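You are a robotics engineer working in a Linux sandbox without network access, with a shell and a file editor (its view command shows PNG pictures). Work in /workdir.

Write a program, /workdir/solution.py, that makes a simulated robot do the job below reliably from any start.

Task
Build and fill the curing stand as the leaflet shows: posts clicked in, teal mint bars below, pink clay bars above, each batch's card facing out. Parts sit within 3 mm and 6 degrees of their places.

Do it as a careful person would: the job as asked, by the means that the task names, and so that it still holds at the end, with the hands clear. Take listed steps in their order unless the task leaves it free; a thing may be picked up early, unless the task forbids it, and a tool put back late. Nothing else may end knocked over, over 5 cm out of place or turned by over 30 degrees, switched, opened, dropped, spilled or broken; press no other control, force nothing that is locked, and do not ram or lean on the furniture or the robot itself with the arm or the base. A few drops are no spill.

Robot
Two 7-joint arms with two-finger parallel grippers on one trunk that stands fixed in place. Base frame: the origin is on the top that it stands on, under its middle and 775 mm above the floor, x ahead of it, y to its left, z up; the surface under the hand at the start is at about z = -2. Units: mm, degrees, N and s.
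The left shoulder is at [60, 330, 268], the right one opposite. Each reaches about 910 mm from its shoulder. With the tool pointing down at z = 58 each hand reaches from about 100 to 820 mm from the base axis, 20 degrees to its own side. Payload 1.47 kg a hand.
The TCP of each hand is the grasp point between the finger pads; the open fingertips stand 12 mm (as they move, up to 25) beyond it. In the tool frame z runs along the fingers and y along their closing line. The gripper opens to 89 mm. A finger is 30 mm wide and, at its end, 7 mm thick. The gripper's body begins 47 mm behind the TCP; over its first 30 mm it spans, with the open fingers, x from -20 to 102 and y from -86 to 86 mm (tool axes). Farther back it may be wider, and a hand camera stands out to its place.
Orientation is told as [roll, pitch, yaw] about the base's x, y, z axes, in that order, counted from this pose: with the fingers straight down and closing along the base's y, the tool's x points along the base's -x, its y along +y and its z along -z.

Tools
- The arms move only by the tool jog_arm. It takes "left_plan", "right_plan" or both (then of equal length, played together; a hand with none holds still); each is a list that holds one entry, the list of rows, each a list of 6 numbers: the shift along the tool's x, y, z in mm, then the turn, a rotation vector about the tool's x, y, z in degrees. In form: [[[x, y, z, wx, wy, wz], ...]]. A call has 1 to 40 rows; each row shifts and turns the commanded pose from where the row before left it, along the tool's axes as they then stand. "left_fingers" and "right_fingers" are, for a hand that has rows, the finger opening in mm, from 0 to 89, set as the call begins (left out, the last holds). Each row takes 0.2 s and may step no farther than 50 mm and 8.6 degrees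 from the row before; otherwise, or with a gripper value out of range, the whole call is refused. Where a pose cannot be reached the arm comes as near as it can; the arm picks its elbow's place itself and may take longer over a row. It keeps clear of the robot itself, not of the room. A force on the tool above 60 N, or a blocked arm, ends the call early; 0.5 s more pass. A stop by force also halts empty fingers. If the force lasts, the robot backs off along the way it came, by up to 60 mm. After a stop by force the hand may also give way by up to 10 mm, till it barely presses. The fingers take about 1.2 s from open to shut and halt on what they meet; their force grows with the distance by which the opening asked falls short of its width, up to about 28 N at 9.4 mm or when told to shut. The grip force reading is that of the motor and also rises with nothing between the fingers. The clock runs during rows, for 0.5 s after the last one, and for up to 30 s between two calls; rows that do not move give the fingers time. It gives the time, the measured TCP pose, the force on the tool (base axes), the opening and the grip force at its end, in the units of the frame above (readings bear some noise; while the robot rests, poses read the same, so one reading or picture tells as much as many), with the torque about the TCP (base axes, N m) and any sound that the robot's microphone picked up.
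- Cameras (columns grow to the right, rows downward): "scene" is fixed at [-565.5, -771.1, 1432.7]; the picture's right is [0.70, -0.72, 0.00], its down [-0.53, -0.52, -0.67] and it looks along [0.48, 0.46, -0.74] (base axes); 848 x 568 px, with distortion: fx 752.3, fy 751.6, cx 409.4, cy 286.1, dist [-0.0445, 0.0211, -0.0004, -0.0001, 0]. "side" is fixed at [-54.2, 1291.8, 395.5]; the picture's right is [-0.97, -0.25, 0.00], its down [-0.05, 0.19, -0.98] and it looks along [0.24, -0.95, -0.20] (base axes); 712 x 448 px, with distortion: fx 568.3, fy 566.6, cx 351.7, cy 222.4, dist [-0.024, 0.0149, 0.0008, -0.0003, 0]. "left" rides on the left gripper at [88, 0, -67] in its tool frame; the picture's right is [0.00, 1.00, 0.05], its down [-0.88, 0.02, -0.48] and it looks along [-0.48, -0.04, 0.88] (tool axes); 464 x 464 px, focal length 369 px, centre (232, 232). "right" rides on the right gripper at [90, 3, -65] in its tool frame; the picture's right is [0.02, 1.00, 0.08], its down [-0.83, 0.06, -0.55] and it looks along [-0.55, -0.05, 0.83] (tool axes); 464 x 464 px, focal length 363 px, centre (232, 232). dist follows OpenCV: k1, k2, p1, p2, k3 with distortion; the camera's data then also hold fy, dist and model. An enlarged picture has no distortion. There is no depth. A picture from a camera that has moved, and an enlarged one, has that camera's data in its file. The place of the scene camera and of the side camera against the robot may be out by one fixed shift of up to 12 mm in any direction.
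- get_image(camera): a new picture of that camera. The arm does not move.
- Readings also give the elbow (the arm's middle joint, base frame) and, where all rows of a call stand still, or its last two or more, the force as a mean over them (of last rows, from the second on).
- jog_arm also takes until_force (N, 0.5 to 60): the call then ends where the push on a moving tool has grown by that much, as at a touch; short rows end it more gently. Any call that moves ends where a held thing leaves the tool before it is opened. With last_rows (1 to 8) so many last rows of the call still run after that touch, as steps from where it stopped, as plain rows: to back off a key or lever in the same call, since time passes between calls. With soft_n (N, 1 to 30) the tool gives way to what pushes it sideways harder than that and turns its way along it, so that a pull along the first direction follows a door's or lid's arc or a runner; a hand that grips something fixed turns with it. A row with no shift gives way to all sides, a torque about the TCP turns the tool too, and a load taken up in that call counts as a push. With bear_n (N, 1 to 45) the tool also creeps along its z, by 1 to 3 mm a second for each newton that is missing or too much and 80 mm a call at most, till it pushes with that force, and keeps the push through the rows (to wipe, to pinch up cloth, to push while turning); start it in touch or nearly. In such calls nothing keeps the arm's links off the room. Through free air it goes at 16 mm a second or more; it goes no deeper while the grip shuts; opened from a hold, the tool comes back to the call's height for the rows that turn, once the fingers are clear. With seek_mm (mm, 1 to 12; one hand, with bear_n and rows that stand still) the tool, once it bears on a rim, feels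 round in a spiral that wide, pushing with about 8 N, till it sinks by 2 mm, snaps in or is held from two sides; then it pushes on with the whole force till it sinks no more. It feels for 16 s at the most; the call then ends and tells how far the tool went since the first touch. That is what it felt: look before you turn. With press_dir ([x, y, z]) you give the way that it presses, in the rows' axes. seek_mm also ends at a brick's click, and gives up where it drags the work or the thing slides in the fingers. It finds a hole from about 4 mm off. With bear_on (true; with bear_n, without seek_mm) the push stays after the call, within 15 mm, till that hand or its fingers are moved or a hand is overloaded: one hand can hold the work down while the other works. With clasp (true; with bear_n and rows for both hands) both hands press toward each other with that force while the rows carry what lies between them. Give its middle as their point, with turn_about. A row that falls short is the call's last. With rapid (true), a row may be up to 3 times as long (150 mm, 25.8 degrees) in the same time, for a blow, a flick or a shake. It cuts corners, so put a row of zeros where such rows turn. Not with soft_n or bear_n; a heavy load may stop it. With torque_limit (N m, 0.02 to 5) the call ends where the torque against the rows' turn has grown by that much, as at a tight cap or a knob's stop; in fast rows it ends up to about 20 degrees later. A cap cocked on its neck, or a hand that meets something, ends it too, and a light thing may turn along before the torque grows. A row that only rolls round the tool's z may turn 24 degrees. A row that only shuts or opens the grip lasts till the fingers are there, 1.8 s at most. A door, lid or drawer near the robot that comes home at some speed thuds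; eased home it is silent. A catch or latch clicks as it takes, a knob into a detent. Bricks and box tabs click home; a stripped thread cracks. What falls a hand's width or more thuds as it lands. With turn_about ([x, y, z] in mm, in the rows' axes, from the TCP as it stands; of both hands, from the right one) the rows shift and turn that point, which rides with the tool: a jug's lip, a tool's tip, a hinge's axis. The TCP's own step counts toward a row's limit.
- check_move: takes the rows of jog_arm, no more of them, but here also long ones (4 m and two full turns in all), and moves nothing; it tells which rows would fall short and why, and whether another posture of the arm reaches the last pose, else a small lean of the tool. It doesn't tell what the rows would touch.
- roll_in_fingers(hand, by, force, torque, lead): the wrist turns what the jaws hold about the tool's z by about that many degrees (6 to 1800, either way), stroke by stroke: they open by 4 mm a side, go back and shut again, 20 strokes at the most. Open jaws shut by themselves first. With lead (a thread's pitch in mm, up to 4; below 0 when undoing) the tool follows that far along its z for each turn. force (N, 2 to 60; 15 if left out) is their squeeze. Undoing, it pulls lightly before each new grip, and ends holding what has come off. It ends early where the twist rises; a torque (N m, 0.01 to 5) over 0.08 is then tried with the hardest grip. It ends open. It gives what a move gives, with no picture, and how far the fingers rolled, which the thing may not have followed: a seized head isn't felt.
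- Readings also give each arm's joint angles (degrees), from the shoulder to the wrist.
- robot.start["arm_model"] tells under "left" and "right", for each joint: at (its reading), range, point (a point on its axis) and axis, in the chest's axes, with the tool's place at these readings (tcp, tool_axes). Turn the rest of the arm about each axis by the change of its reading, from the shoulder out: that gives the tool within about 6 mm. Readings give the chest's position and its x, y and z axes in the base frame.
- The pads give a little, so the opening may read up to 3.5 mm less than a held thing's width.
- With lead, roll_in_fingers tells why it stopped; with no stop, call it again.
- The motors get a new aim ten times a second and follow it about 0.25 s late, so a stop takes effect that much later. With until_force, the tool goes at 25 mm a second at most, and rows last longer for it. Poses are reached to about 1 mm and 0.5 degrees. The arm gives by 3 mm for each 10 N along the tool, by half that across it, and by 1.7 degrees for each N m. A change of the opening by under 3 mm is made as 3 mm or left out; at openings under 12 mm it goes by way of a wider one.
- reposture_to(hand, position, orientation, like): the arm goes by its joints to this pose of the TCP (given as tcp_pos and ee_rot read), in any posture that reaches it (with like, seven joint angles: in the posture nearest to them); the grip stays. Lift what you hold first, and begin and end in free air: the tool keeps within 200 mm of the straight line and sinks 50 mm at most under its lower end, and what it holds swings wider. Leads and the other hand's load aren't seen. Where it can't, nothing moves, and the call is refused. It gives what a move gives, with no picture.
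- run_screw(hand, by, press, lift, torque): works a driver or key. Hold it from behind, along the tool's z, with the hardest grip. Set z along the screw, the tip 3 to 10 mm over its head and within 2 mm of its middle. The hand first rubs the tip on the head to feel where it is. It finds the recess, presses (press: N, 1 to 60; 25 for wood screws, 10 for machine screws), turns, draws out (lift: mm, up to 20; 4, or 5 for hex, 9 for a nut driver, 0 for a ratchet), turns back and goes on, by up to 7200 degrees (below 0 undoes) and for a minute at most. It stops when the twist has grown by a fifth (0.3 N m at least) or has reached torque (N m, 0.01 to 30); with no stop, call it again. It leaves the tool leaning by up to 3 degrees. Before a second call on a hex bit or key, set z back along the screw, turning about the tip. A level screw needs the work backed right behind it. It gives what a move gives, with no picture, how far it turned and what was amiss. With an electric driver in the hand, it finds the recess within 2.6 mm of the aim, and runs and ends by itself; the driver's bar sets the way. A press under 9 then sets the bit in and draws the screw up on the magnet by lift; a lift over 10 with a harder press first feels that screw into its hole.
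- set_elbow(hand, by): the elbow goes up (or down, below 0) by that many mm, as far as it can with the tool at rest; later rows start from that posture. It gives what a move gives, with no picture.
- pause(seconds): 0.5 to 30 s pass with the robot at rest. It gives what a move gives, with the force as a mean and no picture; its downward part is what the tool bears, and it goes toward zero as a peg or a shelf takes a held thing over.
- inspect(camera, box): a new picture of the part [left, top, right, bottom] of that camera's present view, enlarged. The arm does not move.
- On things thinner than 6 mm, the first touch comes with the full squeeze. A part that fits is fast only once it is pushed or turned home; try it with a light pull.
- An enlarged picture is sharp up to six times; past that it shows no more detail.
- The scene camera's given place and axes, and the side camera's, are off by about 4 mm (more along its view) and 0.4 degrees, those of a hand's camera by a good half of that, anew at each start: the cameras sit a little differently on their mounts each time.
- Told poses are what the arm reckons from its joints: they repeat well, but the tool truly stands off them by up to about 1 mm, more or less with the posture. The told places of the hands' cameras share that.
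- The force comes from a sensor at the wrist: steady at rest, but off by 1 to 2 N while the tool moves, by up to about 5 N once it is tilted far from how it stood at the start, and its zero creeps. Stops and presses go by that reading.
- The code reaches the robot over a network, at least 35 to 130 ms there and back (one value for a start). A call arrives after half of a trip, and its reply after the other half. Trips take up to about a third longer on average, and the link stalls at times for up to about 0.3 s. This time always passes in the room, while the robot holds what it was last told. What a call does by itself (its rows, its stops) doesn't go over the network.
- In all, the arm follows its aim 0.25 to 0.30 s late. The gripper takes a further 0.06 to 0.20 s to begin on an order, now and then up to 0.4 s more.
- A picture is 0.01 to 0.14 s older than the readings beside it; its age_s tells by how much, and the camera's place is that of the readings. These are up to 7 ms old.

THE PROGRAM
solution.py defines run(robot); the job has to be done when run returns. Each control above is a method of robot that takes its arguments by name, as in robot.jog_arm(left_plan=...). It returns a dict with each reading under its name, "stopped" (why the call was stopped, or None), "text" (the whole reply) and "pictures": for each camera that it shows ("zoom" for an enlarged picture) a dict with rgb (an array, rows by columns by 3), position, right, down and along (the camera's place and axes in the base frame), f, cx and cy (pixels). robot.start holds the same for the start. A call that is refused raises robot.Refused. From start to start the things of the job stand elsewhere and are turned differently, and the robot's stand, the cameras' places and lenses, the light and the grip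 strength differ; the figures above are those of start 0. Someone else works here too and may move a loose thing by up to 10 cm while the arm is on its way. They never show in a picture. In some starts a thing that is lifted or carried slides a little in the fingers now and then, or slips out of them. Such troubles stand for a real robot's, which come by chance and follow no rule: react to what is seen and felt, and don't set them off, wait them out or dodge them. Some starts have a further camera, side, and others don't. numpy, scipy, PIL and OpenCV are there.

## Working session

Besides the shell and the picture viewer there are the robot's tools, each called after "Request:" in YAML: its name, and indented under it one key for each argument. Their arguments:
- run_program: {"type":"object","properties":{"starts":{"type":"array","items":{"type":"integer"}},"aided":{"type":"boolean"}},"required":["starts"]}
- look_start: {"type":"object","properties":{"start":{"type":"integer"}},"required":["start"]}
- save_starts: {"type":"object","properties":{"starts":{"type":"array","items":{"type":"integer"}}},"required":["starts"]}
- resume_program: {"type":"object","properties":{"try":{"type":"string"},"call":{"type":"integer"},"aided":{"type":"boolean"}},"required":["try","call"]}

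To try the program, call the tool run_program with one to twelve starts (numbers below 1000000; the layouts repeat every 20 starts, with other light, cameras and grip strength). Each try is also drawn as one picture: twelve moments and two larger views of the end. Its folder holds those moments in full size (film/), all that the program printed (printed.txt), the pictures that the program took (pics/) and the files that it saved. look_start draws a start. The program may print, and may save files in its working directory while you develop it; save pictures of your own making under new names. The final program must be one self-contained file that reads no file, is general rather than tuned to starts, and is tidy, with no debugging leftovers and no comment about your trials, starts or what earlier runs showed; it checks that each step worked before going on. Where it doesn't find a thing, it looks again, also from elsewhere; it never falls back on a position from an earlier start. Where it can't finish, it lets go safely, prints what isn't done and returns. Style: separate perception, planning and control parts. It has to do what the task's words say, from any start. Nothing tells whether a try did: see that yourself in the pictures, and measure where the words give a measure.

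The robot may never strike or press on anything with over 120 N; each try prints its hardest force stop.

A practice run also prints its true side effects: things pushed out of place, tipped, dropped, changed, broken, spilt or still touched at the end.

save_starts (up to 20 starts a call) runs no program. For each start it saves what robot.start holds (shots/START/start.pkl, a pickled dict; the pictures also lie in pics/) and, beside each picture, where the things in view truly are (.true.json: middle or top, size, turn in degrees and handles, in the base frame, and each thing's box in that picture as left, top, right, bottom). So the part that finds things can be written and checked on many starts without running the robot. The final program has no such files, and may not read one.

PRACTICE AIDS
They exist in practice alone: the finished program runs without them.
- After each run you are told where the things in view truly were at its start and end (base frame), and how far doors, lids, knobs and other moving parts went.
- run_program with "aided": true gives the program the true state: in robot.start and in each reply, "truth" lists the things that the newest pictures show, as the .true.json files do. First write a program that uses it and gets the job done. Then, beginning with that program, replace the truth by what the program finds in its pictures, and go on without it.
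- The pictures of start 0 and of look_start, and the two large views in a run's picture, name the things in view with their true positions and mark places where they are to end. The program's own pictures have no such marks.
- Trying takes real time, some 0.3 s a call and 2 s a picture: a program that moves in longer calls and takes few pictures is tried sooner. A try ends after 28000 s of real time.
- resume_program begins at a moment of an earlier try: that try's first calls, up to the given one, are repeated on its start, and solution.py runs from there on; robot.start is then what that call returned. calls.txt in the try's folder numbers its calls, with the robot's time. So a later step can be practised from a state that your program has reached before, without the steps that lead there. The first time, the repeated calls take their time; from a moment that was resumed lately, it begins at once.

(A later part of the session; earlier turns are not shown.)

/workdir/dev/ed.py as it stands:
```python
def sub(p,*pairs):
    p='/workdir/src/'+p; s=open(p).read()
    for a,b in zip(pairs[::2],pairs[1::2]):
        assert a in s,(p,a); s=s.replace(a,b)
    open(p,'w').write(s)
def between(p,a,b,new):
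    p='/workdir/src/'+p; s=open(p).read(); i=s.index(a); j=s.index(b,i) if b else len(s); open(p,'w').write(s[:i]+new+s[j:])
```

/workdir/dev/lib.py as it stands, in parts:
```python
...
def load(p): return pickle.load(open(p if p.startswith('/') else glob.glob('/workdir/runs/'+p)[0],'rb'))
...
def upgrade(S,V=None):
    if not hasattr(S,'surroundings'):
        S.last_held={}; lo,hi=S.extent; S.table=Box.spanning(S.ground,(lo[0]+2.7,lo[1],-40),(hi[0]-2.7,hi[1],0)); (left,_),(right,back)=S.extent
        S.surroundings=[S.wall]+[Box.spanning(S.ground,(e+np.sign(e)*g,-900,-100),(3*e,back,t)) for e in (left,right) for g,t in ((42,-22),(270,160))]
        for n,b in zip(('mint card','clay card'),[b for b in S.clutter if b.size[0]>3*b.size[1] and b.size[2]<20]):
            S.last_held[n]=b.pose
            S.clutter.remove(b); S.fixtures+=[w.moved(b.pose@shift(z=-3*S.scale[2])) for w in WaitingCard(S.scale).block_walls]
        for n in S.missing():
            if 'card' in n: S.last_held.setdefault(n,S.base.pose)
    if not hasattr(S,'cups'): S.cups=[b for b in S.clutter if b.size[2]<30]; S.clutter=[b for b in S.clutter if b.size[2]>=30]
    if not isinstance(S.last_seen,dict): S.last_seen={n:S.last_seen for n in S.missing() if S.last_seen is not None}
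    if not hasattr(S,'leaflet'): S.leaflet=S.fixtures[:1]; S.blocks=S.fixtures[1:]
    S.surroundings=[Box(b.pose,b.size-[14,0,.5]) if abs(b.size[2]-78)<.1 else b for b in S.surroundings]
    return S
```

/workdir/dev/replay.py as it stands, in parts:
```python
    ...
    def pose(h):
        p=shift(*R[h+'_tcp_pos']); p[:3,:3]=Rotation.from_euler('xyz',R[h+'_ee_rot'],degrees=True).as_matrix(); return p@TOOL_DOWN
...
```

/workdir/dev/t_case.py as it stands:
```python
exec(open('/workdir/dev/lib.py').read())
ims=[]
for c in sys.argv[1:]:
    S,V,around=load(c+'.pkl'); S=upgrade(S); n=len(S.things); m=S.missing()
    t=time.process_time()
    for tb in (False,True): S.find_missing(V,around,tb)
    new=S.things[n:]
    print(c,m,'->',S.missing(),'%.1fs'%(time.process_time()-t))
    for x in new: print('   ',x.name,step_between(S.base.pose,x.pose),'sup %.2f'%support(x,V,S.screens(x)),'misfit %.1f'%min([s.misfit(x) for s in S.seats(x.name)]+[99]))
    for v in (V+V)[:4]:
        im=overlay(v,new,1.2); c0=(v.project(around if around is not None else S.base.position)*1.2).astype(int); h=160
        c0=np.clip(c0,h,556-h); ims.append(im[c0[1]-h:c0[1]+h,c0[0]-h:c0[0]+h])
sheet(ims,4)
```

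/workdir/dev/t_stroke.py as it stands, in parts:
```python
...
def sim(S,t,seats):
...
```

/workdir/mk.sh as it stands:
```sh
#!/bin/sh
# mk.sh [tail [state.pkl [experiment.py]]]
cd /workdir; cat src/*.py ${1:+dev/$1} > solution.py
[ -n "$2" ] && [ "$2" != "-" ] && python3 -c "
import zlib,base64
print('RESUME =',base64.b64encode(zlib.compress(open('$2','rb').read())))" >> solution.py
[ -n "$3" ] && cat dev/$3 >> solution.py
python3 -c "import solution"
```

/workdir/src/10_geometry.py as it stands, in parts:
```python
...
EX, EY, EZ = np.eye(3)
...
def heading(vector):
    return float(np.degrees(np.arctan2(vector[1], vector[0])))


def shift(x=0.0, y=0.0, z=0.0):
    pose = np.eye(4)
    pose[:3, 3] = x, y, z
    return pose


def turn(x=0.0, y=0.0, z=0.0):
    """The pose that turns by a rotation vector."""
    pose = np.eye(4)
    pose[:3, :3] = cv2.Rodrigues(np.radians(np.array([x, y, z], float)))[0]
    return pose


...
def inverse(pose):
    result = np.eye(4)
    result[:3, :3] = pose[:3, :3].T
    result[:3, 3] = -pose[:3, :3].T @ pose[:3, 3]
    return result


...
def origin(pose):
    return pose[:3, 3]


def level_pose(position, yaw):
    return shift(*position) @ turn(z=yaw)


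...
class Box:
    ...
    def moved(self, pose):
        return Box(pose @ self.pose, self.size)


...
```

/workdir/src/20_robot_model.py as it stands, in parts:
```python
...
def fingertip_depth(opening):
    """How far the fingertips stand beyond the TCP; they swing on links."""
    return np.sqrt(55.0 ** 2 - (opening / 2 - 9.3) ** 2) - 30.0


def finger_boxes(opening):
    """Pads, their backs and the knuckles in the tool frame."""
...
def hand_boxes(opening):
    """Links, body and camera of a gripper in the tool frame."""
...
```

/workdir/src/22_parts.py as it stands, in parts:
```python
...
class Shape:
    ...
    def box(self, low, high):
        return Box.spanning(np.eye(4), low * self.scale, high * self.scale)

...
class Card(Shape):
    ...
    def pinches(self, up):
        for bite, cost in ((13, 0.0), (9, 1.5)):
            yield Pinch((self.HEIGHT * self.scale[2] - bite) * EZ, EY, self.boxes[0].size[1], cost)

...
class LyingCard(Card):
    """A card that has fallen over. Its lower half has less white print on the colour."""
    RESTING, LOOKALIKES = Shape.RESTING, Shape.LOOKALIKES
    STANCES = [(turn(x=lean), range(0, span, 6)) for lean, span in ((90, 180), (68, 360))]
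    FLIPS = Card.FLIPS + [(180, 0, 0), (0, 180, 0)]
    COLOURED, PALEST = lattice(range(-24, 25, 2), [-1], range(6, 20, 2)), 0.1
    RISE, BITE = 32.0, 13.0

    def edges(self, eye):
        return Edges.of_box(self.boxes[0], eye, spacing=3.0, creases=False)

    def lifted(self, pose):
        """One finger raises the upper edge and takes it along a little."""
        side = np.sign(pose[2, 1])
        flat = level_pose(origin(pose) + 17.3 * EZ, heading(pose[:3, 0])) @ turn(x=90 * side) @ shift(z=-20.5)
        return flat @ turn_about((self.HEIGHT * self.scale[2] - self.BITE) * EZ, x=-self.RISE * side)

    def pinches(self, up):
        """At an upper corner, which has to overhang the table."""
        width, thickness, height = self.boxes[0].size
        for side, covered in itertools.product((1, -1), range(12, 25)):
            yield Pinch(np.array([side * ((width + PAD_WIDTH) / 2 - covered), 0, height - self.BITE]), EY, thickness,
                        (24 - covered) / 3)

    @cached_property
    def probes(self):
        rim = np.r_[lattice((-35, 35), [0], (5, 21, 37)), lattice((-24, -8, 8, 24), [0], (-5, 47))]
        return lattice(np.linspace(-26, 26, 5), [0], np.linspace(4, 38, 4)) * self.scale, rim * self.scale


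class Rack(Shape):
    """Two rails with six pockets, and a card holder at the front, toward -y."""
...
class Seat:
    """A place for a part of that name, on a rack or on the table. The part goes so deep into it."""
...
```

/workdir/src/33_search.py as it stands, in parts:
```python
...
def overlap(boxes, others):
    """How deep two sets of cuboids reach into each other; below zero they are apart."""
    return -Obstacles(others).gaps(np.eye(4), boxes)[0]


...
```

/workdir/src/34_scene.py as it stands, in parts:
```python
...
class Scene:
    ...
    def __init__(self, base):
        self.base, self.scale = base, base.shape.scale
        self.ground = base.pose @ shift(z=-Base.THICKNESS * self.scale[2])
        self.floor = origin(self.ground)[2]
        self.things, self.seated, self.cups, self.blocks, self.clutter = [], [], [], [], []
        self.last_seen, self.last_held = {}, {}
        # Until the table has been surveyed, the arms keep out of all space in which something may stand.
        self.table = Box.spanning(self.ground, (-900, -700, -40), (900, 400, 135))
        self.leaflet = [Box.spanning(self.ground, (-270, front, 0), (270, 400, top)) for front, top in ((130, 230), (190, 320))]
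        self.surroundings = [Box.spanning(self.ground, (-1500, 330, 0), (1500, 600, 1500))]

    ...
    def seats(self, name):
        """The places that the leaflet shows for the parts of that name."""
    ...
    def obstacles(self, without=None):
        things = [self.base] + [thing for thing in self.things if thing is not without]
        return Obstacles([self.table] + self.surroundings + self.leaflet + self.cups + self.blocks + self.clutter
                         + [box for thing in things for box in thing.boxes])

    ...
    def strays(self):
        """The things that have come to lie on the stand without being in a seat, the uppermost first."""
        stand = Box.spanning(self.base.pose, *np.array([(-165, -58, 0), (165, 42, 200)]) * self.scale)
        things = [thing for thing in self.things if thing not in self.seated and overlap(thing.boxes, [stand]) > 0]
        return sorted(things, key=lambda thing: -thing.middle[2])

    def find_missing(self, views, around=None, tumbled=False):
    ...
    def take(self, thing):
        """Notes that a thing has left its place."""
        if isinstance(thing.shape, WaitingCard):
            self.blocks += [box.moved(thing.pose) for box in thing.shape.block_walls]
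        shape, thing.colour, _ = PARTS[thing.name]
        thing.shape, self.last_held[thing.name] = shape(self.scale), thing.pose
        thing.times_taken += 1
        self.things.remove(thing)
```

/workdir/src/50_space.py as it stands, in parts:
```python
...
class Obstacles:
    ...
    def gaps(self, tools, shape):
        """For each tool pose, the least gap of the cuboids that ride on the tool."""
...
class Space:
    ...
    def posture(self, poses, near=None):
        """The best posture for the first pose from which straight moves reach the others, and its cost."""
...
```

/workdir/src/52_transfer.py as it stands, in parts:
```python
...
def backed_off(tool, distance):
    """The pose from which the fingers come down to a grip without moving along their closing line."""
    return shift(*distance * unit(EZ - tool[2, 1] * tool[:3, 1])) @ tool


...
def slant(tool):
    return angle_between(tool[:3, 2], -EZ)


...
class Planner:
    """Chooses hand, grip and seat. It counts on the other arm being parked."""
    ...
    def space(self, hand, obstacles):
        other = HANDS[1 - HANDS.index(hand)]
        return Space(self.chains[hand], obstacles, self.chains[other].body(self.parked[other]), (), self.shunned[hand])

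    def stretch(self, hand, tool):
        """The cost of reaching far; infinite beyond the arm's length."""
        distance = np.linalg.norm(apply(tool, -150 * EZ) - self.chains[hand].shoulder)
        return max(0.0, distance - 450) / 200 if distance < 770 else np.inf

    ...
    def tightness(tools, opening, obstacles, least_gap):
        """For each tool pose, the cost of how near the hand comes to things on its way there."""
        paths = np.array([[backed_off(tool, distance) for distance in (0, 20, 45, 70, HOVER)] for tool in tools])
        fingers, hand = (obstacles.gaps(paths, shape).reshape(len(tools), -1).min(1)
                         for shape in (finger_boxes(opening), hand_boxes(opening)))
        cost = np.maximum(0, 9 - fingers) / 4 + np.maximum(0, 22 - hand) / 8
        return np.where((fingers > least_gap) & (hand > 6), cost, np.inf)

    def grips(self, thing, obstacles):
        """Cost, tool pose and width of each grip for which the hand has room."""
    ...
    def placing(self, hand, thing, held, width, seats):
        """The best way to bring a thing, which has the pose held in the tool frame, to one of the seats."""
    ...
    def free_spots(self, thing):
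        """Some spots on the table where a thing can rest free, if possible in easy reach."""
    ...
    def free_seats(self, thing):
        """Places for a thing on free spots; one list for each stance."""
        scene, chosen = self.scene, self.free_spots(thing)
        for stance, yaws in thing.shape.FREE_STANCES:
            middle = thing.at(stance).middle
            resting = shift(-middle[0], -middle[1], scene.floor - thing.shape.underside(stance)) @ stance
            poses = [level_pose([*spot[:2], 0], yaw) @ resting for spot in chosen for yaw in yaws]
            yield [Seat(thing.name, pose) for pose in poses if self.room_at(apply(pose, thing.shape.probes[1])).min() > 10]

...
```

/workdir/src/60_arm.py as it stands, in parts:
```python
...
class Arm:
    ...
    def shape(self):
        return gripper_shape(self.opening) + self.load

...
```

```bash
cd /workdir && python3 - <<'E'
exec(open('/workdir/dev/ed.py').read())
sub('22_parts.py', "    STANCES = [(turn(x=lean), range(0, span, 6)) for lean, span in ((90, 180), (68, 360))]",
 "    STANCES = [(stance, range(0, span, 6)) for stance, span in ((turn(x=90), 180), (turn(x=68), 360), (turn(y=90), 180))]")
E
python3 dev/t_case.py 048_start408/s032 048_start408/s039 048_start408/s058 048_start408/s059; cat dev/t_plan.py;  for s in s039 state0251 state0263; do python3 dev/t_plan.py 048_start408/$s; done
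```

```text
048_start408/s032 {'mint card': 1} -> {} 7.7s
    mint card [-83.92 -75.81 -11.44  89.94  -4.32  -4.31] sup 0.99 misfit 29.5
048_start408/s039 {'mint card': 1} -> {} 3.0s
    mint card [-611.09 -144.11   19.06   68.05   70.03  -67.96] sup 0.90 misfit 99.0
048_start408/s058 {'mint card': 1} -> {'mint card': 1} 95.3s
048_start408/s059 {'mint card': 1} -> {} 2.6s
    mint card [-611.44 -144.29   19.32   67.76   70.09  -67.7 ] sup 0.87 misfit 99.0
exec(open('/workdir/dev/lib.py').read())
for c in sys.argv[1:]:
    D=load(c+'.pkl')
    if isinstance(D,dict): S=upgrade(D['scene'])
    else:
        S,V,around=D; S=upgrade(S); n=len(S.things)
        for tb in (False,True): S.find_missing(V,around,tb)
        print('found',[(x.name,x.position.round(),support(x,V,S.screens(x)).round(2)) for x in S.things[n:]])
    job=Job.__new__(Job); job.scene=S; job.busy_hand='left'; job.pilot=_types.SimpleNamespace(planner=Planner(S,CHAINS,{h:[] for h in HANDS}))
    name=next(iter(job.left_to_do())); t=time.process_time()
    loose,seats=job.open_work(name)
    if os.environ.get('LAST'): m=job.pilot.planner.next_move(S.things[-1:],seats,'left',0)
    else:
        try: m=job.next_move(name,0)
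        except Trouble as e: m=None; print(e)
    print(c,name,type(m).__name__,'%.1fs'%(time.process_time()-t))
    if isinstance(m,Stroke): print('   ',m.hand,m.thing.name,m.thing.middle,'open',m.opening,'tool',origin(m.reach.tool),'>',origin(m.end),'slant %.0f'%slant(m.end),m.end[:3,1])
    elif m: print('   ',m.hand,m.thing.name,m.thing.middle,'w',m.width,'slant %.0f'%slant(m.reach.tool),m.cost,'rack' if m.seats[0].rack else 'aside')
found [('mint card', array([300., 628.,  23.]), np.float64(0.9))]
there is no way to take the mint card
048_start408/s039 mint card NoneType 13.6s
048_start408/state0251 mint card Stroke 12.6s
    right mint card [358.25 271.95  -8.18] open 67.67009466707091 tool [358.25 271.95   9.54] > [358.15 296.95   9.54] slant 0 [-0.01  1.    0.  ]
048_start408/state0263 mint card Stroke 13.8s
    left mint card [299.44 521.99  -8.15] open 67.67009466707091 tool [299.44 521.99   9.54] > [323.25 655.19   9.54] slant 0 [-0.01  1.    0.  ]
```

View /workdir/v/a.png

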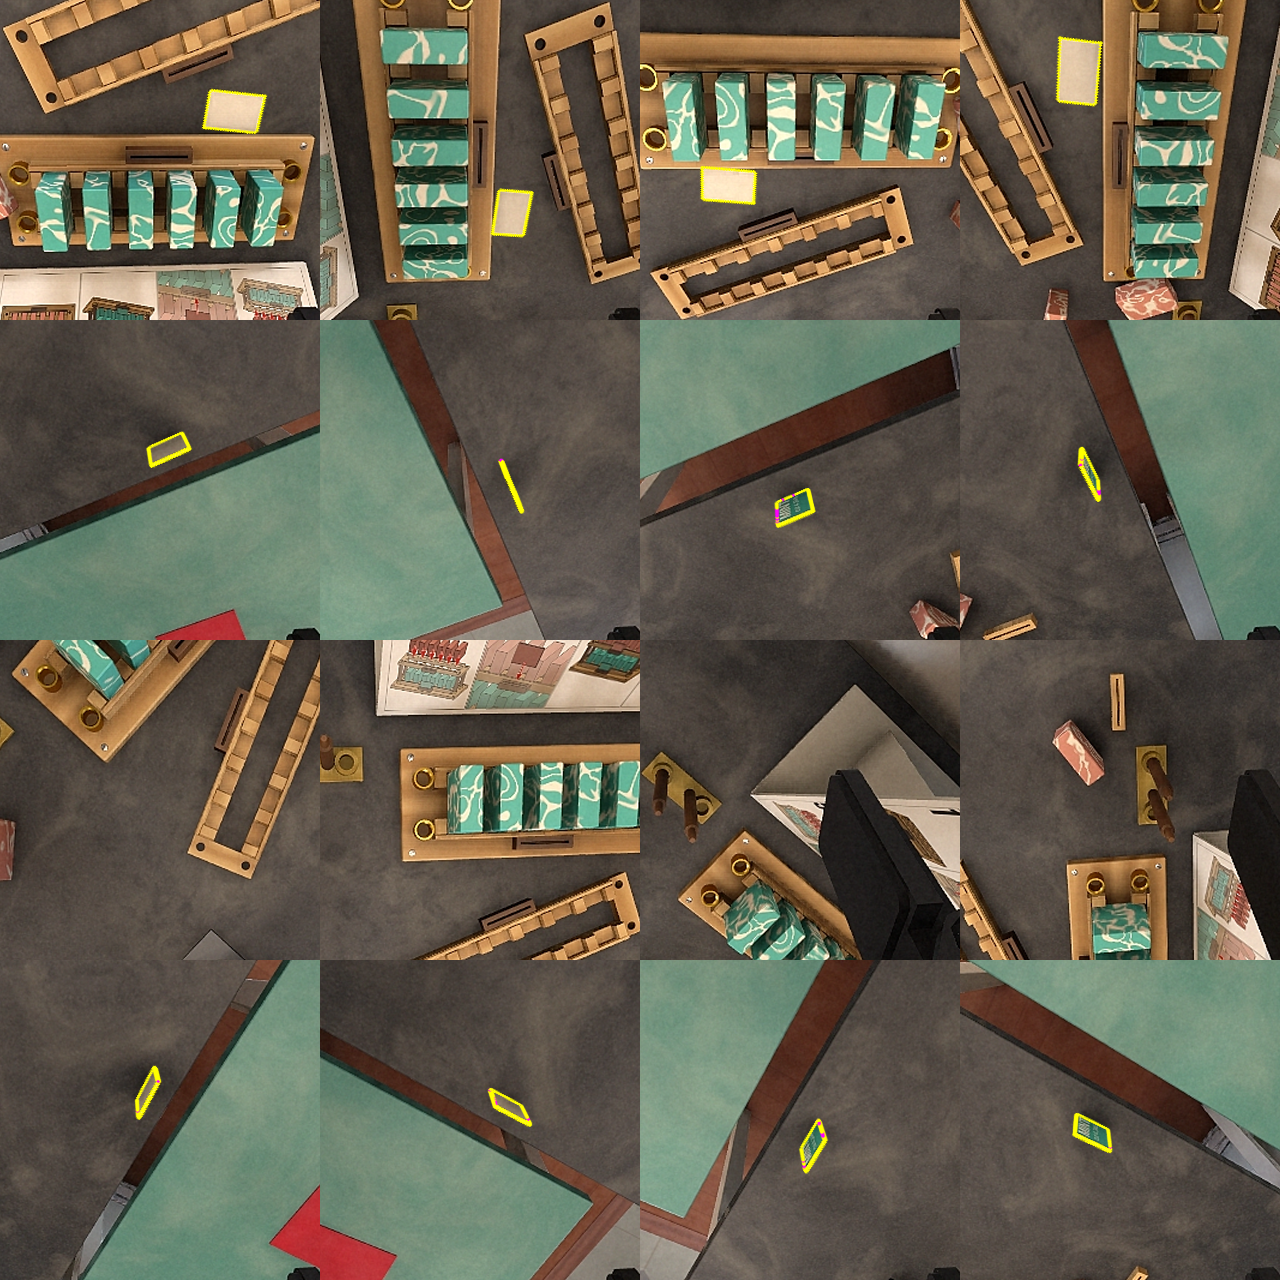

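```bash
cd /workdir && cat dev/t_stroke.py; cat > dev/t_edgecard.py <<'E'
exec(open('/workdir/dev/lib.py').read())
S,V,around=load('048_start408/s039.pkl'); S=upgrade(S)
for tb in (False,True): S.find_missing(V,around,tb)
c=S.things[-1]; print(type(c.shape).__name__,c.pose)
P=Planner(S,CHAINS,{h:[] for h in HANDS}); ob=S.obstacles(c); seats=S.seats(c.name)
for cost,tool,w in P.grips(c,ob):
    for h in HANDS:
        if not np.isfinite(P.stretch(h,tool)): continue
        po,st=P.space(h,ob).posture([backed_off(tool,HOVER),tool])
        pl=P.placing(h,c,inverse(tool)@c.lifted,w,seats)
        print(h,'%.1f'%cost,'slant %.0f'%slant(tool),tool[:3,2],tool[:3,0],'strain %.1f'%st,'place slant %.0f'%slant(seats[0].pose@inverse(c.pose)@tool),pl and pl.reach.cost)
E
python3 dev/t_edgecard.py
```

```text
exec(open('/workdir/dev/lib.py').read())
np.set_printoptions(precision=0)
def sim(S,t,seats):
    P=Planner(S,CHAINS,{h:[] for h in HANDS}); o=''
    for i in range(12):
        t0=time.time(); m=P.next_move([t],seats,'left',0); dt=time.time()-t0
        if not m: o+=' NONE %.0fs'%dt; break
        if isinstance(m,Stroke):
            o+=' | %s o%d %s %d sl%d %.0fs'%(m.hand[0],m.opening,(t.at(m.goal).middle-t.middle)[:2],wrap(heading(m.goal[:3,0])-heading(t.pose[:3,0])),slant(m.reach.tool),dt); t.pose=m.goal
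        else:
            q=P.placing(m.hand,m.thing,inverse(m.reach.tool)@m.thing.lifted,m.width,m.seats); m.thing.pose=q.goal
            o+=' | take %s %s sl%d>%d %.1f %.0fs'%(m.thing.name,m.hand[0],slant(m.reach.tool),slant(q.reach.tool),m.cost,dt)
            if q.seat.rack: break
    return o
if __name__=='__main__':
  S,V,a=load('024_start20/s073.pkl'); upgrade(S); S.find_missing(V,a); S.find_missing(V,a,True)
  t=min(S.things,key=lambda t:np.linalg.norm(t.position-[502,-28,7])); print(sim(S,t,seats_for('post',S)))
  for f in sorted(glob.glob('/workdir/runs/025_*/d0*.pkl')):
    S,V,p,tt=load(f); upgrade(S)
    for k,x in tt.items():
        if 'card' in k:
            S.find_fallen_card(Thing(k,Card(S.scale),'streak'),V,p)
            print(f[18:-4],x['tilt'],S.named(k) and sim(S,S.named(k)[0],seats_for('mint card',S)),flush=True)
Card [[  0.     0.04  -1.   300.11]
 [ -0.    -1.    -0.04 627.51]
 [ -1.     0.     0.    23.24]
 [  0.     0.     0.     1.  ]]
left 0.0 slant 0 [ 0. -0. -1.] [1.   0.04 0.  ] strain 0.0 place slant 90 None
left 0.7 slant 10 [ 0.17  0.01 -0.98] [0.98 0.04 0.17] strain 0.0 place slant 80 None
left 0.7 slant 10 [-0.17 -0.01 -0.98] [ 0.98  0.04 -0.17] strain 0.0 place slant 100 None
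left 1.3 slant 20 [ 0.34  0.01 -0.94] [0.94 0.03 0.34] strain 0.1 place slant 70 None
left 1.3 slant 20 [-0.34 -0.01 -0.94] [ 0.94  0.03 -0.34] strain 0.0 place slant 110 None
left 2.0 slant 30 [ 0.5   0.02 -0.87] [0.87 0.03 0.5 ] strain 0.1 place slant 60 None
left 2.0 slant 30 [-0.5  -0.02 -0.87] [ 0.87  0.03 -0.5 ] strain 0.0 place slant 120 None
left 2.8 slant 42 [ 0.67  0.02 -0.74] [0.74 0.03 0.67] strain 0.0 place slant 48 None
left 3.7 slant 42 [-0.67 -0.03 -0.74] [ 0.74  0.03 -0.67] strain 0.0 place slant 132 None
left 4.9 slant 55 [ 0.82  0.03 -0.57] [0.57 0.02 0.82] strain 0.7 place slant 35 None
left 8.4 slant 66 [ 0.91  0.03 -0.41] [0.41 0.02 0.91] strain 2.2 place slant 24 None
left 0.0 slant 0 [ 0. -0. -1.] [-1.   -0.04  0.  ] strain 0.0 place slant 90 None
left 0.7 slant 10 [-0.17 -0.01 -0.98] [-0.98 -0.04  0.17] strain 0.0 place slant 100 None
left 0.7 slant 10 [ 0.17  0.01 -0.98] [-0.98 -0.04 -0.17] strain 0.0 place slant 80 None
left 1.3 slant 20 [-0.34 -0.01 -0.94] [-0.94 -0.03  0.34] strain 0.0 place slant 110 None
left 1.3 slant 20 [ 0.34  0.01 -0.94] [-0.94 -0.03 -0.34] strain 0.1 place slant 70 None
left 2.0 slant 30 [-0.5  -0.02 -0.87] [-0.87 -0.03  0.5 ] strain 0.0 place slant 120 None
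left 2.0 slant 30 [ 0.5   0.02 -0.87] [-0.87 -0.03 -0.5 ] strain 0.1 place slant 60 None
left 2.8 slant 42 [-0.67 -0.03 -0.74] [-0.74 -0.03  0.67] strain 0.3 place slant 132 None
left 3.7 slant 42 [ 0.67  0.02 -0.74] [-0.74 -0.03 -0.67] strain 0.0 place slant 48 None
left 4.9 slant 55 [-0.82 -0.03 -0.57] [-0.57 -0.02  0.82] strain 0.4 place slant 145 None
left 8.4 slant 66 [-0.91 -0.03 -0.41] [-0.41 -0.01  0.91] strain 0.4 place slant 156 None
left 1.5 slant 0 [ 0. -0. -1.] [1.   0.04 0.  ] strain 0.0 place slant 90 None
left 2.2 slant 10 [ 0.17  0.01 -0.98] [0.98 0.04 0.17] strain 0.0 place slant 80 None
left 2.2 slant 10 [-0.17 -0.01 -0.98] [ 0.98  0.04 -0.17] strain 0.0 place slant 100 None
left 2.8 slant 20 [ 0.34  0.01 -0.94] [0.94 0.03 0.34] strain 0.1 place slant 70 None
left 2.8 slant 20 [-0.34 -0.01 -0.94] [ 0.94  0.03 -0.34] strain 0.0 place slant 110 None
left 3.5 slant 30 [ 0.5   0.02 -0.87] [0.87 0.03 0.5 ] strain 0.1 place slant 60 None
left 3.5 slant 30 [-0.5  -0.02 -0.87] [ 0.87  0.03 -0.5 ] strain 0.0 place slant 120 None
left 4.3 slant 42 [ 0.67  0.02 -0.74] [0.74 0.03 0.67] strain 0.0 place slant 48 None
left 5.2 slant 42 [-0.67 -0.03 -0.74] [ 0.74  0.03 -0.67] strain 0.0 place slant 132 None
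left 6.4 slant 55 [ 0.82  0.03 -0.57] [0.57 0.02 0.82] strain 0.7 place slant 35 None
left 9.9 slant 66 [ 0.91  0.03 -0.41] [0.41 0.02 0.91] strain 2.2 place slant 24 None
left 1.5 slant 0 [ 0. -0. -1.] [-1.   -0.04  0.  ] strain 0.0 place slant 90 None
left 2.2 slant 10 [-0.17 -0.01 -0.98] [-0.98 -0.04  0.17] strain 0.0 place slant 100 None
left 2.2 slant 10 [ 0.17  0.01 -0.98] [-0.98 -0.04 -0.17] strain 0.0 place slant 80 None
left 2.8 slant 20 [-0.34 -0.01 -0.94] [-0.94 -0.03  0.34] strain 0.0 place slant 110 None
left 2.8 slant 20 [ 0.34  0.01 -0.94] [-0.94 -0.03 -0.34] strain 0.1 place slant 70 None
left 3.5 slant 30 [-0.5  -0.02 -0.87] [-0.87 -0.03  0.5 ] strain 0.0 place slant 120 None
left 3.5 slant 30 [ 0.5   0.02 -0.87] [-0.87 -0.03 -0.5 ] strain 0.1 place slant 60 None
left 4.3 slant 42 [-0.67 -0.03 -0.74] [-0.74 -0.03  0.67] strain 0.3 place slant 132 None
left 5.2 slant 42 [ 0.67  0.02 -0.74] [-0.74 -0.03 -0.67] strain 0.0 place slant 48 None
left 6.4 slant 55 [-0.82 -0.03 -0.57] [-0.57 -0.02  0.82] strain 0.4 place slant 145 None
left 9.9 slant 66 [-0.91 -0.03 -0.41] [-0.41 -0.01  0.91] strain 0.4 place slant 156 None
```

```bash
cd /workdir && cat src/20_robot_model.py && cat >> dev/t_edgecard.py <<'E'
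print(S.strays(), seats[0].pose)
for bite in (13,9,5):
  for pitch in (0,10,24,35,48):
    tool=seats[0].pose@shift(z=42*S.scale[2]-bite)@turn(y=180)@turn(y=pitch)@shift(z=-fingertip_depth(2))
    print(bite,pitch,[ob.gaps(tool,finger_boxes(o))[0].round(1) for o in (2,6)],ob.gaps(tool,hand_boxes(6))[0].round(1))
E
python3 dev/t_edgecard.py | tail -20
```

```text
# ======================================================================================
# Models of the robot and the parts
# ======================================================================================

FULL_OPENING = 89.0
PAD_WIDTH, KNUCKLE_THICKNESS = 30.0, 17.0

# Balls that cover an arm: link, centre in the link's frame, radius.
ARM_BALLS = np.array([
    (0, 0, 0, -235, 48), (0, 0, 0, -190, 47), (0, 0, 0, -145, 47), (0, 0, 0, -100, 48),
    (0, 0, 18, -55, 50), (0, 0, -18, -55, 50), (0, 0, 40, 0, 50), (0, 0, -40, 0, 50),
    (1, 0, 22, 60, 48), (1, 0, -22, 60, 48), (1, 0, 0, 120, 52), (1, 0, 0, 170, 48),
    (2, 0, 0, 220, 50), (2, 30, 0, 265, 58), (3, 0, 40, 0, 48), (3, 0, -40, 0, 48),
    (3, -45, 25, 55, 48), (3, -45, -25, 55, 48), (3, -77, 0, 115, 50), (3, -77, 0, 180, 45),
    (4, 0, 0, -105, 45), (4, 0, 0, -50, 50), (5, 0, 33, 0, 44), (5, 0, -33, 0, 44),
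    (5, -40, 0, 5, 52), (5, -76, 0, 15, 44), (5, -76, 0, 70, 42)], float)
COLUMN_BALLS, WRIST_BALLS = slice(0, 12), slice(22, None)
HAND_BALLS = np.array([(0, 0, -120, 56), (0, 0, -70, 58), (0, 55, -50, 36), (0, -55, -50, 36),
                       (0, 32, 0, 34), (0, -32, 0, 34), (90, 0, -78, 30), (58, 0, -105, 20)], float)
MAST_BALLS = np.array([(-22, 0, 25, 58), (-22, 0, 75, 58), (-95, 0, 110, 45), (-150, 0, 110, 40)]
                      + [(-25 - 0.2 * (z - 100), 0, z, 32) for z in range(130, 900, 45)]
                      + [(-130, y, 900, 90) for y in (-50, 50)], float)


def fingertip_depth(opening):
    """How far the fingertips stand beyond the TCP; they swing on links."""
    return np.sqrt(55.0 ** 2 - (opening / 2 - 9.3) ** 2) - 30.0


def finger_boxes(opening):
    """Pads, their backs and the knuckles in the tool frame."""
    tip, inner, boxes = fingertip_depth(opening), opening / 2, []
    for side in (1, -1):
        for half_width, start, end, top, bottom in ((15, 0, 6.5, -39, 0), (9, 5, 12.5, -39, -6),
                                                    (15.5, 1.5, KNUCKLE_THICKNESS, -62, -38)):
            boxes.append(Box.spanning(np.eye(4), (-half_width, side * (inner + start), tip + top),
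                                      (half_width, side * (inner + end), tip + bottom)))
    return boxes


def hand_boxes(opening):
    """Links, body and camera of a gripper in the tool frame."""
    tip, inner = fingertip_depth(opening), opening / 2
    spans = [((-26, -54, -95), (34, 54, -42)), ((-38, -52, -150), (38, 52, -95)),
             ((-57, -22, -119), (-30, 22, -80)), ((68, -22, -100), (112, 22, -52)),
             ((35, -10, -128), (80, 10, -88))]
    spans += [((-8, side * (inner + 12), -86), (8, side * (50 + 0.8 * inner), tip - 50)) for side in (1, -1)]
    return [Box.spanning(np.eye(4), low, high) for low, high in spans]


       [  -0.98,   -0.1 ,    0.18,   12.01],
       [   0.  ,    0.  ,    0.  ,    1.  ]]), times_taken=0)] [[  0.01   1.     0.   396.07]
 [ -1.     0.01   0.    17.05]
 [  0.     0.     1.     8.14]
 [  0.     0.     0.     1.  ]]
13 0 [np.float64(2.1), np.float64(0.1)] 16.2
13 10 [np.float64(1.2), np.float64(0.1)] 14.1
13 24 [np.float64(-2.5), np.float64(-4.5)] 8.7
13 35 [np.float64(-2.5), np.float64(-4.5)] 2.6
13 48 [np.float64(-2.5), np.float64(-4.5)] -8.3
9 0 [np.float64(2.1), np.float64(0.1)] 20.2
9 10 [np.float64(2.1), np.float64(0.1)] 18.1
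9 24 [np.float64(-1.1), np.float64(-1.4)] 12.7
9 35 [np.float64(-2.5), np.float64(-4.5)] 6.6
9 48 [np.float64(-2.5), np.float64(-4.5)] -4.3
5 0 [np.float64(2.1), np.float64(0.1)] 24.2
5 10 [np.float64(2.1), np.float64(0.1)] 22.1
5 24 [np.float64(2.0), np.float64(0.0)] 16.7
5 35 [np.float64(-2.5), np.float64(-3.0)] 10.6
5 48 [np.float64(-2.5), np.float64(-4.5)] -0.3
```

```bash
cd /workdir && python3 - <<'E'
exec(open('/workdir/dev/ed.py').read())
sub('22_parts.py', "((13, 0.0), (9, 1.5)):", "((13, 0.0), (9, 1.5), (5, 8.0)):")
E
python3 dev/t_plan.py 048_start408/s039
cat > dev/t_stroke2.py <<'E'
exec(open('/workdir/dev/t_stroke.py').read().split("if __name__")[0])
for c in sys.argv[1:]:
    D=load(c+'.pkl')
    if isinstance(D,dict): S=upgrade(D['scene'])
    else:
        S,V,around=D; S=upgrade(S)
        for tb in (False,True): S.find_missing(V,around,tb)
    for t in [t for t in S.things if isinstance(t.shape,LyingCard)]: print(c,t.middle,sim(S,t,S.seats(t.name)),flush=True)
E
python3 dev/t_stroke2.py 048_start408/s032; grep -l "DRAW .* card" runs/*/printed.txt
```

```text
found [('mint card', array([300., 628.,  23.]), np.float64(0.9))]
there is no way to take the mint card
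048_start408/s039 mint card NoneType 15.0s
048_start408/s032 [351. 103.  -7.]  | l o28 [-21.  45.] 5 sl0 14s | l o67 [ -2. 260.] 0 sl0 14s | l o67 [ -1. 170.] 0 sl0 15s | l o67 [-4. 77.] 0 sl0 14s | take mint card l sl58>0 13.3 0s
runs/031_start0/printed.txt
runs/034_start5/printed.txt
runs/036_start5/printed.txt
runs/038_start43/printed.txt
runs/038_start50/printed.txt
runs/038_start59/printed.txt
runs/048_start408/printed.txt
```

```bash
cd /workdir && cat > dev/t_edgecard.py <<'E'
exec(open('/workdir/dev/lib.py').read())
S,V,around=load('048_start408/s039.pkl'); S=upgrade(S)
for tb in (False,True): S.find_missing(V,around,tb)
c=S.things[-1]
P=Planner(S,CHAINS,{h:[] for h in HANDS}); ob=S.obstacles(c); seats=S.seats(c.name)
print([ (x.name,x.position) for x in S.strays()], overlap(c.at(seats[0].pose).cores,[b for o in S.strays() for b in o.boxes]))
for cost,tool,w in P.grips(c,ob):
    pt=seats[0].pose@inverse(c.pose)@tool
    if slant(pt)<50:
        print('%.1f'%cost,'slant %.0f'%slant(tool),'place %.0f'%slant(pt),pt[:3,0],pt[:3,2],[P.tightness([pt],o,ob,-3)[0] for o in (2,6)],ob.gaps(pt,hand_boxes(6)),P.stretch('left',pt),P.space('left',ob).posture([backed_off(pt,HOVER),pt])[1])
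E
python3 dev/t_edgecard.py
```

```text
[('clay bar', array([ 439.35, -188.83,   12.01]))] -30.0
2.8 slant 42 place 48 [-0.    0.67 -0.74] [ 0.   -0.74 -0.67] [np.float64(inf), np.float64(inf)] [-14.11] 0.0 8.721726176370543e-06
4.9 slant 55 place 35 [-0.01  0.82 -0.57] [ 0.   -0.57 -0.82] [np.float64(inf), np.float64(inf)] [-7.4] 0.0 0.006763958188971008
8.4 slant 66 place 24 [-0.01  0.91 -0.41] [ 0.   -0.41 -0.91] [np.float64(inf), np.float64(inf)] [-6.55] 0.0 0.03951436393691647
3.7 slant 42 place 48 [ 0.   -0.67  0.74] [ 0.   -0.74 -0.67] [np.float64(inf), np.float64(inf)] [-8.17] 0.0 8.721726176053217e-06
4.3 slant 42 place 48 [-0.    0.67 -0.74] [ 0.   -0.74 -0.67] [np.float64(inf), np.float64(inf)] [-13.64] 0.0 0.0011719414707038228
6.4 slant 55 place 35 [-0.01  0.82 -0.57] [ 0.   -0.57 -0.82] [np.float64(inf), np.float64(inf)] [-7.4] 0.0 0.004488152398571773
9.9 slant 66 place 24 [-0.01  0.91 -0.41] [ 0.   -0.41 -0.91] [np.float64(inf), np.float64(inf)] [-2.9] 0.0 0.03480075609171886
5.2 slant 42 place 48 [ 0.   -0.67  0.74] [ 0.   -0.74 -0.67] [np.float64(inf), np.float64(inf)] [-4.17] 0.0 0.0011719414707037183
10.8 slant 42 place 48 [-0.    0.67 -0.74] [ 0.   -0.74 -0.67] [np.float64(inf), np.float64(inf)] [-12.37] 0.0 0.0023612966020657095
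12.9 slant 55 place 35 [-0.01  0.82 -0.57] [ 0.   -0.57 -0.82] [np.float64(inf), np.float64(inf)] [-7.4] 0.0 0.002260301966597208
16.4 slant 66 place 24 [-0.01  0.91 -0.41] [ 0.   -0.41 -0.91] [np.float64(inf), np.float64(inf)] [0.76] 0.0 0.030303766530594134
11.7 slant 42 place 48 [ 0.   -0.67  0.74] [ 0.   -0.74 -0.67] [np.float64(inf), np.float64(inf)] [-0.17] 0.0 0.00236129660206583
```

```bash
cd /workdir && python3 - <<'E'
exec(open('/workdir/dev/ed.py').read())
sub('22_parts.py', "((13, 0.0), (9, 1.5), (5, 8.0)):", "((13, 0.0), (9, 1.5)):")
sub('34_scene.py', "        self.last_seen, self.last_held = {}, {}", "        self.last_seen, self.last_held, self.spare_slots = {}, {}, []",
"""            self.blocks += [box.moved(thing.pose) for box in thing.shape.block_walls]
""", """            self.blocks += [box.moved(thing.pose) for box in thing.shape.block_walls]
            self.spare_slots += [level_pose(thing.position, heading(thing.pose[:3, 0]) + yaw) for yaw in (0, 180)]
""")
sub('52_transfer.py', '''        """Places for a thing on free spots; one list for each stance."""
        scene, chosen = self.scene, self.free_spots(thing)
''', '''        """Places for a thing on free spots, one list for each stance, or for a card in an empty block."""
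        scene, chosen = self.scene, self.free_spots(thing)
        if isinstance(thing.shape, Card):
            yield [Seat(thing.name, pose, depth=Rack.SLOT_MOUTH - Rack.SLOT_FLOOR) for pose in scene.spare_slots]
''')
import re
for f in ('dev/lib.py','dev/tail_log.py'):
    s=open(f).read()
    s=s.replace("    if not hasattr(S,'leaflet'):","    if not hasattr(S,'spare_slots'):\n        bl=getattr(S,'blocks',None) or getattr(S,'fixtures',[0])[1:]; S.spare_slots=[level_pose((origin(a.pose)+origin(b.pose))/2-3*S.scale[2]*EZ,heading(a.pose[:3,0])+y) for a,b in zip(bl[::2],bl[1::2]) for y in (0,180)]\n    if not hasattr(S,'leaflet'):")
    open(f,'w').write(s)
E
python3 dev/t_plan.py 048_start408/s039; grep -n "def level_pose" -A3 src/10_geometry.py; grep -n "^LOOSE\|^ASKEW" src/*.py
```

```text
found [('mint card', array([300., 628.,  23.]), np.float64(0.9))]
048_start408/s039 mint card Picking 0.8s
    left mint card [279.34 626.75  23.24] w 2.193453313347482 slant 42 7.4946449089507166 aside
71:def level_pose(position, yaw):
72-    return shift(*position) @ turn(z=yaw)
73-
74-
src/32_fit.py:7:ASKEW = np.array([8.0, 8.0, 1.5, 3.0, 3.0, 10.0])
src/32_fit.py:8:LOOSE = np.array([8.0, 8.0, 8.0, 12.0, 12.0, 12.0])
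```

```bash
cd /workdir && grep -h "TAKE .* card" runs/0[34]*/printed.txt | sed 's/.*cost //; s/ call.*//' | sort -n | tail -8 | tr '\n' ' '; ./mk.sh tail_log.py runs/048_start408/state0272.pkl && echo "STEPS = STEPS[:2]" >> solution.py; ls runs | tail -4
```

```text
12.8 13.8 15.0 16.4 16.9 17.8 17.9 18.6 048_start410
048_start411
049_start408
050_start408
```

Request:
resume_program:
  try: "048_start408"
  call: 272

```text
start 408: the program ran to its end; ended at 697 s after 108 calls; force stops 0; side effects: none; picture: runs/051_start408/film.png
truly, at the start (base frame, mm): upper shelf middle [259.0, 40.0, 1.0], turned 111.0 degrees; mint soap bar middle [236.0, 344.0, 17.0], turned -108.0 degrees; mint soap bar middle [432.0, 517.0, 17.0], turned -177.0 degrees; mint soap bar middle [258.0, -413.0, 17.0], turned 119.0 degrees; mint soap bar middle [498.0, 222.0, 17.0], turned 71.0 degrees; mint soap bar middle [272.0, 259.0, 17.0], turned -50.0 degrees; mint soap bar middle [650.0, 331.0, 17.0], turned -105.0 degrees; mint card middle [456.0, 428.0, 15.0], turned -90.0 degrees; clay soap bar middle [199.0, -285.0, 17.0], turned -3.0 degrees; clay soap bar middle [406.0, -298.0, 17.0], turned 135.0 degrees; clay soap bar middle [310.0, -222.0, 17.0], turned -13.0 degrees; clay soap bar middle [402.0, 369.0, 17.0], turned -145.0 degrees; clay soap bar middle [569.0, -370.0, 17.0], turned -127.0 degrees; clay soap bar middle [440.0, -189.0, 12.0], turned -90.0 degrees; clay card middle [461.0, -393.0, 15.0], turned -90.0 degrees; shelf post middle [502.0, 293.0, 53.0], turned -73.0 degrees
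truly, at the end (base frame, mm): upper shelf middle [259.0, 40.0, 1.0], turned 111.0 degrees; mint soap bar middle [450.0, -98.0, 43.0], turned 91.0 degrees; mint soap bar middle [447.0, 132.0, 43.0], turned 90.0 degrees; mint soap bar middle [448.0, -51.0, 43.0], turned 90.0 degrees; mint soap bar middle [449.0, -6.0, 43.0], turned 91.0 degrees; mint soap bar middle [448.0, 40.0, 43.0], turned 91.0 degrees; mint soap bar middle [448.0, 86.0, 43.0], turned -90.0 degrees; mint card middle [396.0, 16.0, 29.0], turned -89.0 degrees; clay soap bar middle [199.0, -285.0, 17.0], turned -3.0 degrees; clay soap bar middle [406.0, -298.0, 17.0], turned 135.0 degrees; clay soap bar middle [310.0, -222.0, 17.0], turned -13.0 degrees; clay soap bar middle [402.0, 369.0, 17.0], turned -145.0 degrees; clay soap bar middle [569.0, -370.0, 17.0], turned -127.0 degrees; clay soap bar middle [440.0, -189.0, 12.0], turned -90.0 degrees; clay card middle [461.0, -393.0, 15.0], turned -90.0 degrees; shelf post middle [502.0, 293.0, 53.0], turned -73.0 degrees
```

```bash
cd /workdir && cut -c1-200 runs/051_start408/printed.txt | grep -v "^ *$" | grep -v "fit.* update"; grep -H "TAKE .* card" runs/0[34]*/printed.txt | awk '{for(i=1;i<=NF;i++) if($i=="cost" && $(i+1)>12) print}' | cut -c1-140
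```

```text
  saved s001
  searched 4 [298.6 655.4  30.3] False missing {'mint card': 1}
  searched 4 [298.6 655.4  30.3] True missing {}
TAKE mint card left [300. 628.  24.] w2 slant 42 cost 8.0 call 290 t 563.6 real 21
   fit2 approach mint card 2 0.93 [ 1.9  0.3 -0.1  0.7  0.3  0.2] 
   close mint card 0.87 needed 0.81 
   fit3 put mint card 1 0.72 [0.1 0.3 0.  0.8 0.1 0.1] 
   touch seat_card rest [-0.1  0.1  6.1] F [-0.3  0.   1.3] w 1.9
   touch dip rest [-0.4  0.6  4.8] F [-0.2  0.2  1.4] w 1.9
   touch dip rest [-0.3  0.4  4.3] F [-0.4  0.1  1.4] w 1.9
   touch dip rest [-0.7  0.1  5. ] F [-0.3  0.3  1.4] w 1.9
   touch dip rest [-0.4  0.5  4.8] F [0.  0.  1.2] w 1.9
   touch seat_card rest [-0.2 -0.5  5.3] F [-0.3 -0.3  0.9] w 1.9
   press 1 Fz 1 side 0 True
   seat True [ 0.8 -0.8  0.  -0.1 -0.1  0.1] F [-0.2  0.   0.6]
TAKE mint card left [455. 428.  -6.] w2 slant 0 cost 3.0 call 333 t 628.0 real 109
   fit4 approach clay bar 2 0.96 [-1.  -0.6 -1.2 -0.  -0.  -0.4] 
   fit5 approach mint card 2 0.90 [ 0.8  0.8  0.1 -1.6  0.1  0.3] 
   close mint card 0.84 needed 0.78 
   fit6 put mint card 1 0.79 [-0.1  0.1  0.2 -0.1  0.4 -0.1] 
   rack [-0.3 -0.2  0.   0.  -0.  -0. ] 0.92
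   touch seat_card rest [-0.   0.3  6.1] F [0.  0.3 1.1] w 1.9
   touch dip rest [-0.5  0.4  5.1] F [ 0.1 -0.5  0.7] w 1.9
   touch dip rest [-0.1  0.5  5.1] F [ 0.1 -0.2  0.9] w 1.9
   touch dip rest [-0.3  0.7  4.9] F [0.  0.2 0.6] w 1.9
   touch seat_card rest [-0.2  0.3  4.9] F [0.4 0.1 0.8] w 1.9
   press 1 Fz 1 side 0 True
   seat True [-0.8  0.3 -0.1  0.1 -0.  -0.1] F [-0.1  1.   0.7]
   fit7 leave mint card 1 0.88 [ 0.4 -0.7  0.1 -0.6  0.   0. ] 
The stand is built and filled.
END t 696.8 real 206 cpu 6 ['132960']
runs/034_start5/printed.txt:TAKE mint card left [234. 794.   1.] w2 slant 58 cost 12.8 call 757 t 1327.7 real 941
runs/034_start5/printed.txt:TAKE clay card right [ 539. -405.    1.] w2 slant 58 cost 13.8 call 1543 t 2696.6 real 2175
runs/036_start5/printed.txt:TAKE mint card left [189. 794.   0.] w2 slant 58 cost 17.9 call 428 t 788.0 real 478
runs/036_start5/printed.txt:TAKE clay card right [ 535. -403.    1.] w2 slant 58 cost 18.6 call 853 t 1622.6 real 1202
runs/038_start43/printed.txt:TAKE clay card right [ 607. -778.   -8.] w2 slant 58 cost 17.8 call 805 t 1414.8 real 1337
runs/038_start50/printed.txt:TAKE mint card left [284. 654.   1.] w2 slant 58 cost 15.0 call 354 t 638.9 real 685
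runs/038_start53/printed.txt:TAKE mint card left [200. 272.   0.] w2 slant 20 cost 16.4 call 203 t 314.5 real 398
runs/038_start59/printed.txt:TAKE mint card left [625. 455.  -6.] w2 slant 58 cost 16.9 call 345 t 610.6 real 680
```

```bash
cd /workdir && cp -r src src_bak9 && ./mk.sh tail_log.py runs/048_start408/state0224.pkl && echo "STEPS = STEPS[:2]" >> solution.py
```

```text
(no output)
```

Request:
resume_program:
  try: "048_start408"
  call: 224

```text
start 408: the program ran to its end; ended at 642 s after 105 calls; force stops 0; side effects: none; picture: runs/052_start408/film.png
truly, at the start (base frame, mm): upper shelf middle [259.0, 40.0, 1.0], turned 111.0 degrees; mint soap bar middle [236.0, 344.0, 17.0], turned -108.0 degrees; mint soap bar middle [432.0, 517.0, 17.0], turned -177.0 degrees; mint soap bar middle [258.0, -413.0, 17.0], turned 119.0 degrees; mint soap bar middle [498.0, 222.0, 17.0], turned 71.0 degrees; mint soap bar middle [272.0, 259.0, 17.0], turned -50.0 degrees; mint soap bar middle [650.0, 331.0, 17.0], turned -105.0 degrees; mint card middle [456.0, 428.0, 15.0], turned -90.0 degrees; clay soap bar middle [199.0, -285.0, 17.0], turned -3.0 degrees; clay soap bar middle [406.0, -298.0, 17.0], turned 135.0 degrees; clay soap bar middle [310.0, -222.0, 17.0], turned -13.0 degrees; clay soap bar middle [402.0, 369.0, 17.0], turned -145.0 degrees; clay soap bar middle [569.0, -370.0, 17.0], turned -127.0 degrees; clay soap bar middle [440.0, -189.0, 12.0], turned -90.0 degrees; clay card middle [461.0, -393.0, 15.0], turned -90.0 degrees; shelf post middle [502.0, 293.0, 53.0], turned -73.0 degrees
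truly, at the end (base frame, mm): upper shelf middle [259.0, 40.0, 1.0], turned 111.0 degrees; mint soap bar middle [450.0, -98.0, 43.0], turned 91.0 degrees; mint soap bar middle [447.0, 132.0, 43.0], turned 90.0 degrees; mint soap bar middle [448.0, -51.0, 43.0], turned 90.0 degrees; mint soap bar middle [448.0, -5.0, 43.0], turned 90.0 degrees; mint soap bar middle [449.0, 40.0, 43.0], turned 90.0 degrees; mint soap bar middle [448.0, 86.0, 43.0], turned -90.0 degrees; mint card middle [396.0, 18.0, 29.0], turned -90.0 degrees; clay soap bar middle [199.0, -285.0, 17.0], turned -3.0 degrees; clay soap bar middle [406.0, -298.0, 17.0], turned 135.0 degrees; clay soap bar middle [310.0, -222.0, 17.0], turned -13.0 degrees; clay soap bar middle [402.0, 369.0, 17.0], turned -145.0 degrees; clay soap bar middle [569.0, -370.0, 17.0], turned -127.0 degrees; clay soap bar middle [440.0, -189.0, 12.0], turned -90.0 degrees; clay card middle [461.0, -393.0, 15.0], turned -90.0 degrees; shelf post middle [502.0, 293.0, 53.0], turned -73.0 degrees
```

```bash
cd /workdir && cut -c1-200 runs/052_start408/printed.txt | grep -v "^ *$" | grep -v "fit.* update"; ./mk.sh tail_log.py
```

```text
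  saved s008
  searched 4 [396.   17.6  30.3] False missing {'mint card': 1}
  searched 4 [396.   17.6  30.3] True missing {}
DRAW mint card right [351.2 102.9  -7.5] > [330.  148.2  -8.6] turn 5 slant 0 call 242 t 411.2
   fit9 draw mint card 1 0.96 [ 0.1  0.2  0.1 -0.  -0.3  0. ] 
   touch touch rest [0.1 0.3 8.7] F [ 0.2 -0.1  0.1] w 28.1
   fit10 draw mint card 1 0.96 [ 1.2  0.8 -0.3 -0.  -0.4 -0. ] 
DRAW mint card right [330.4 149.9  -7.8] > [330.4 319.9  -8.6] turn 0 slant 0 call 253 t 457.6
   fit11 draw mint card 1 0.96 [-0.5  0.5  0.5 -0.   0.1  0. ] 
   touch touch rest [ 0.2  0.2 10.1] F [0.7 0.2 0.1] w 68.0
   fit12 draw mint card 1 0.96 [ 4.1  0.8  0.9 -0.   0.1 -0. ] 
DRAW mint card left [329.7 316.9  -7.8] > [327.7 576.9  -8.6] turn -0 slant 0 call 262 t 492.0
   fit13 draw mint card 1 0.96 [-0.2  0.3 -0.3  0.   0.1 -0. ] 
   touch touch rest [ 0.1  0.4 10.2] F [ 0.  -0.5  0.6] w 68.0
   fit14 draw mint card 1 0.96 [ 3.3  0.6 -1.   0.  -0.1 -0. ] 
DRAW mint card left [328.9 576.   -8. ] > [323.3 655.2  -8.6] turn 0 slant 0 call 274 t 541.9
   fit15 draw mint card 1 0.96 [-0.2  0.4 -0.1  0.  -0.  -0. ] 
   touch touch rest [ 0.1 -0.1 10.3] F [0.  0.  0.8] w 67.5
   fit16 draw mint card 1 0.82 [ 2.5  0.6 -0.8  0.  -2.7  0. ] 
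TAKE mint card left [345. 653.  -8.] w2 slant 58 cost 13.5 call 283 t 574.1 real 201
   fit17 approach mint card 2 0.69 [-0.2 -0.3  0.2  0.  -0.   0. ] 
   close mint card 0.72 needed 0.57 
   fit18 put mint card 1 0.82 [ 2.6  0.3  1.2  0.  -1.7  0.1] 
   rack [-0.3  0.3 -0.   0.   0.   0.1] 0.92
   touch seat_card rest [ 0.3  0.2 10. ] F [-0.2 -0.3  0.8] w 1.9
   touch seat_card rest [ 0.  -0.6  5.8] F [-0.1 -0.6  1. ] w 1.9
   press 1 Fz 1 side 0 True
   seat True [-3.9  0.5 -5.  -0.1 -0.   0.1] F [ 0.2 -1.1  0.9]
   fit19 leave mint card 1 0.88 [-0.5  0.   0.4  0.5 -0.2 -0.1] 
The stand is built and filled.
END t 642.3 real 274 cpu 64 ['170972']
```

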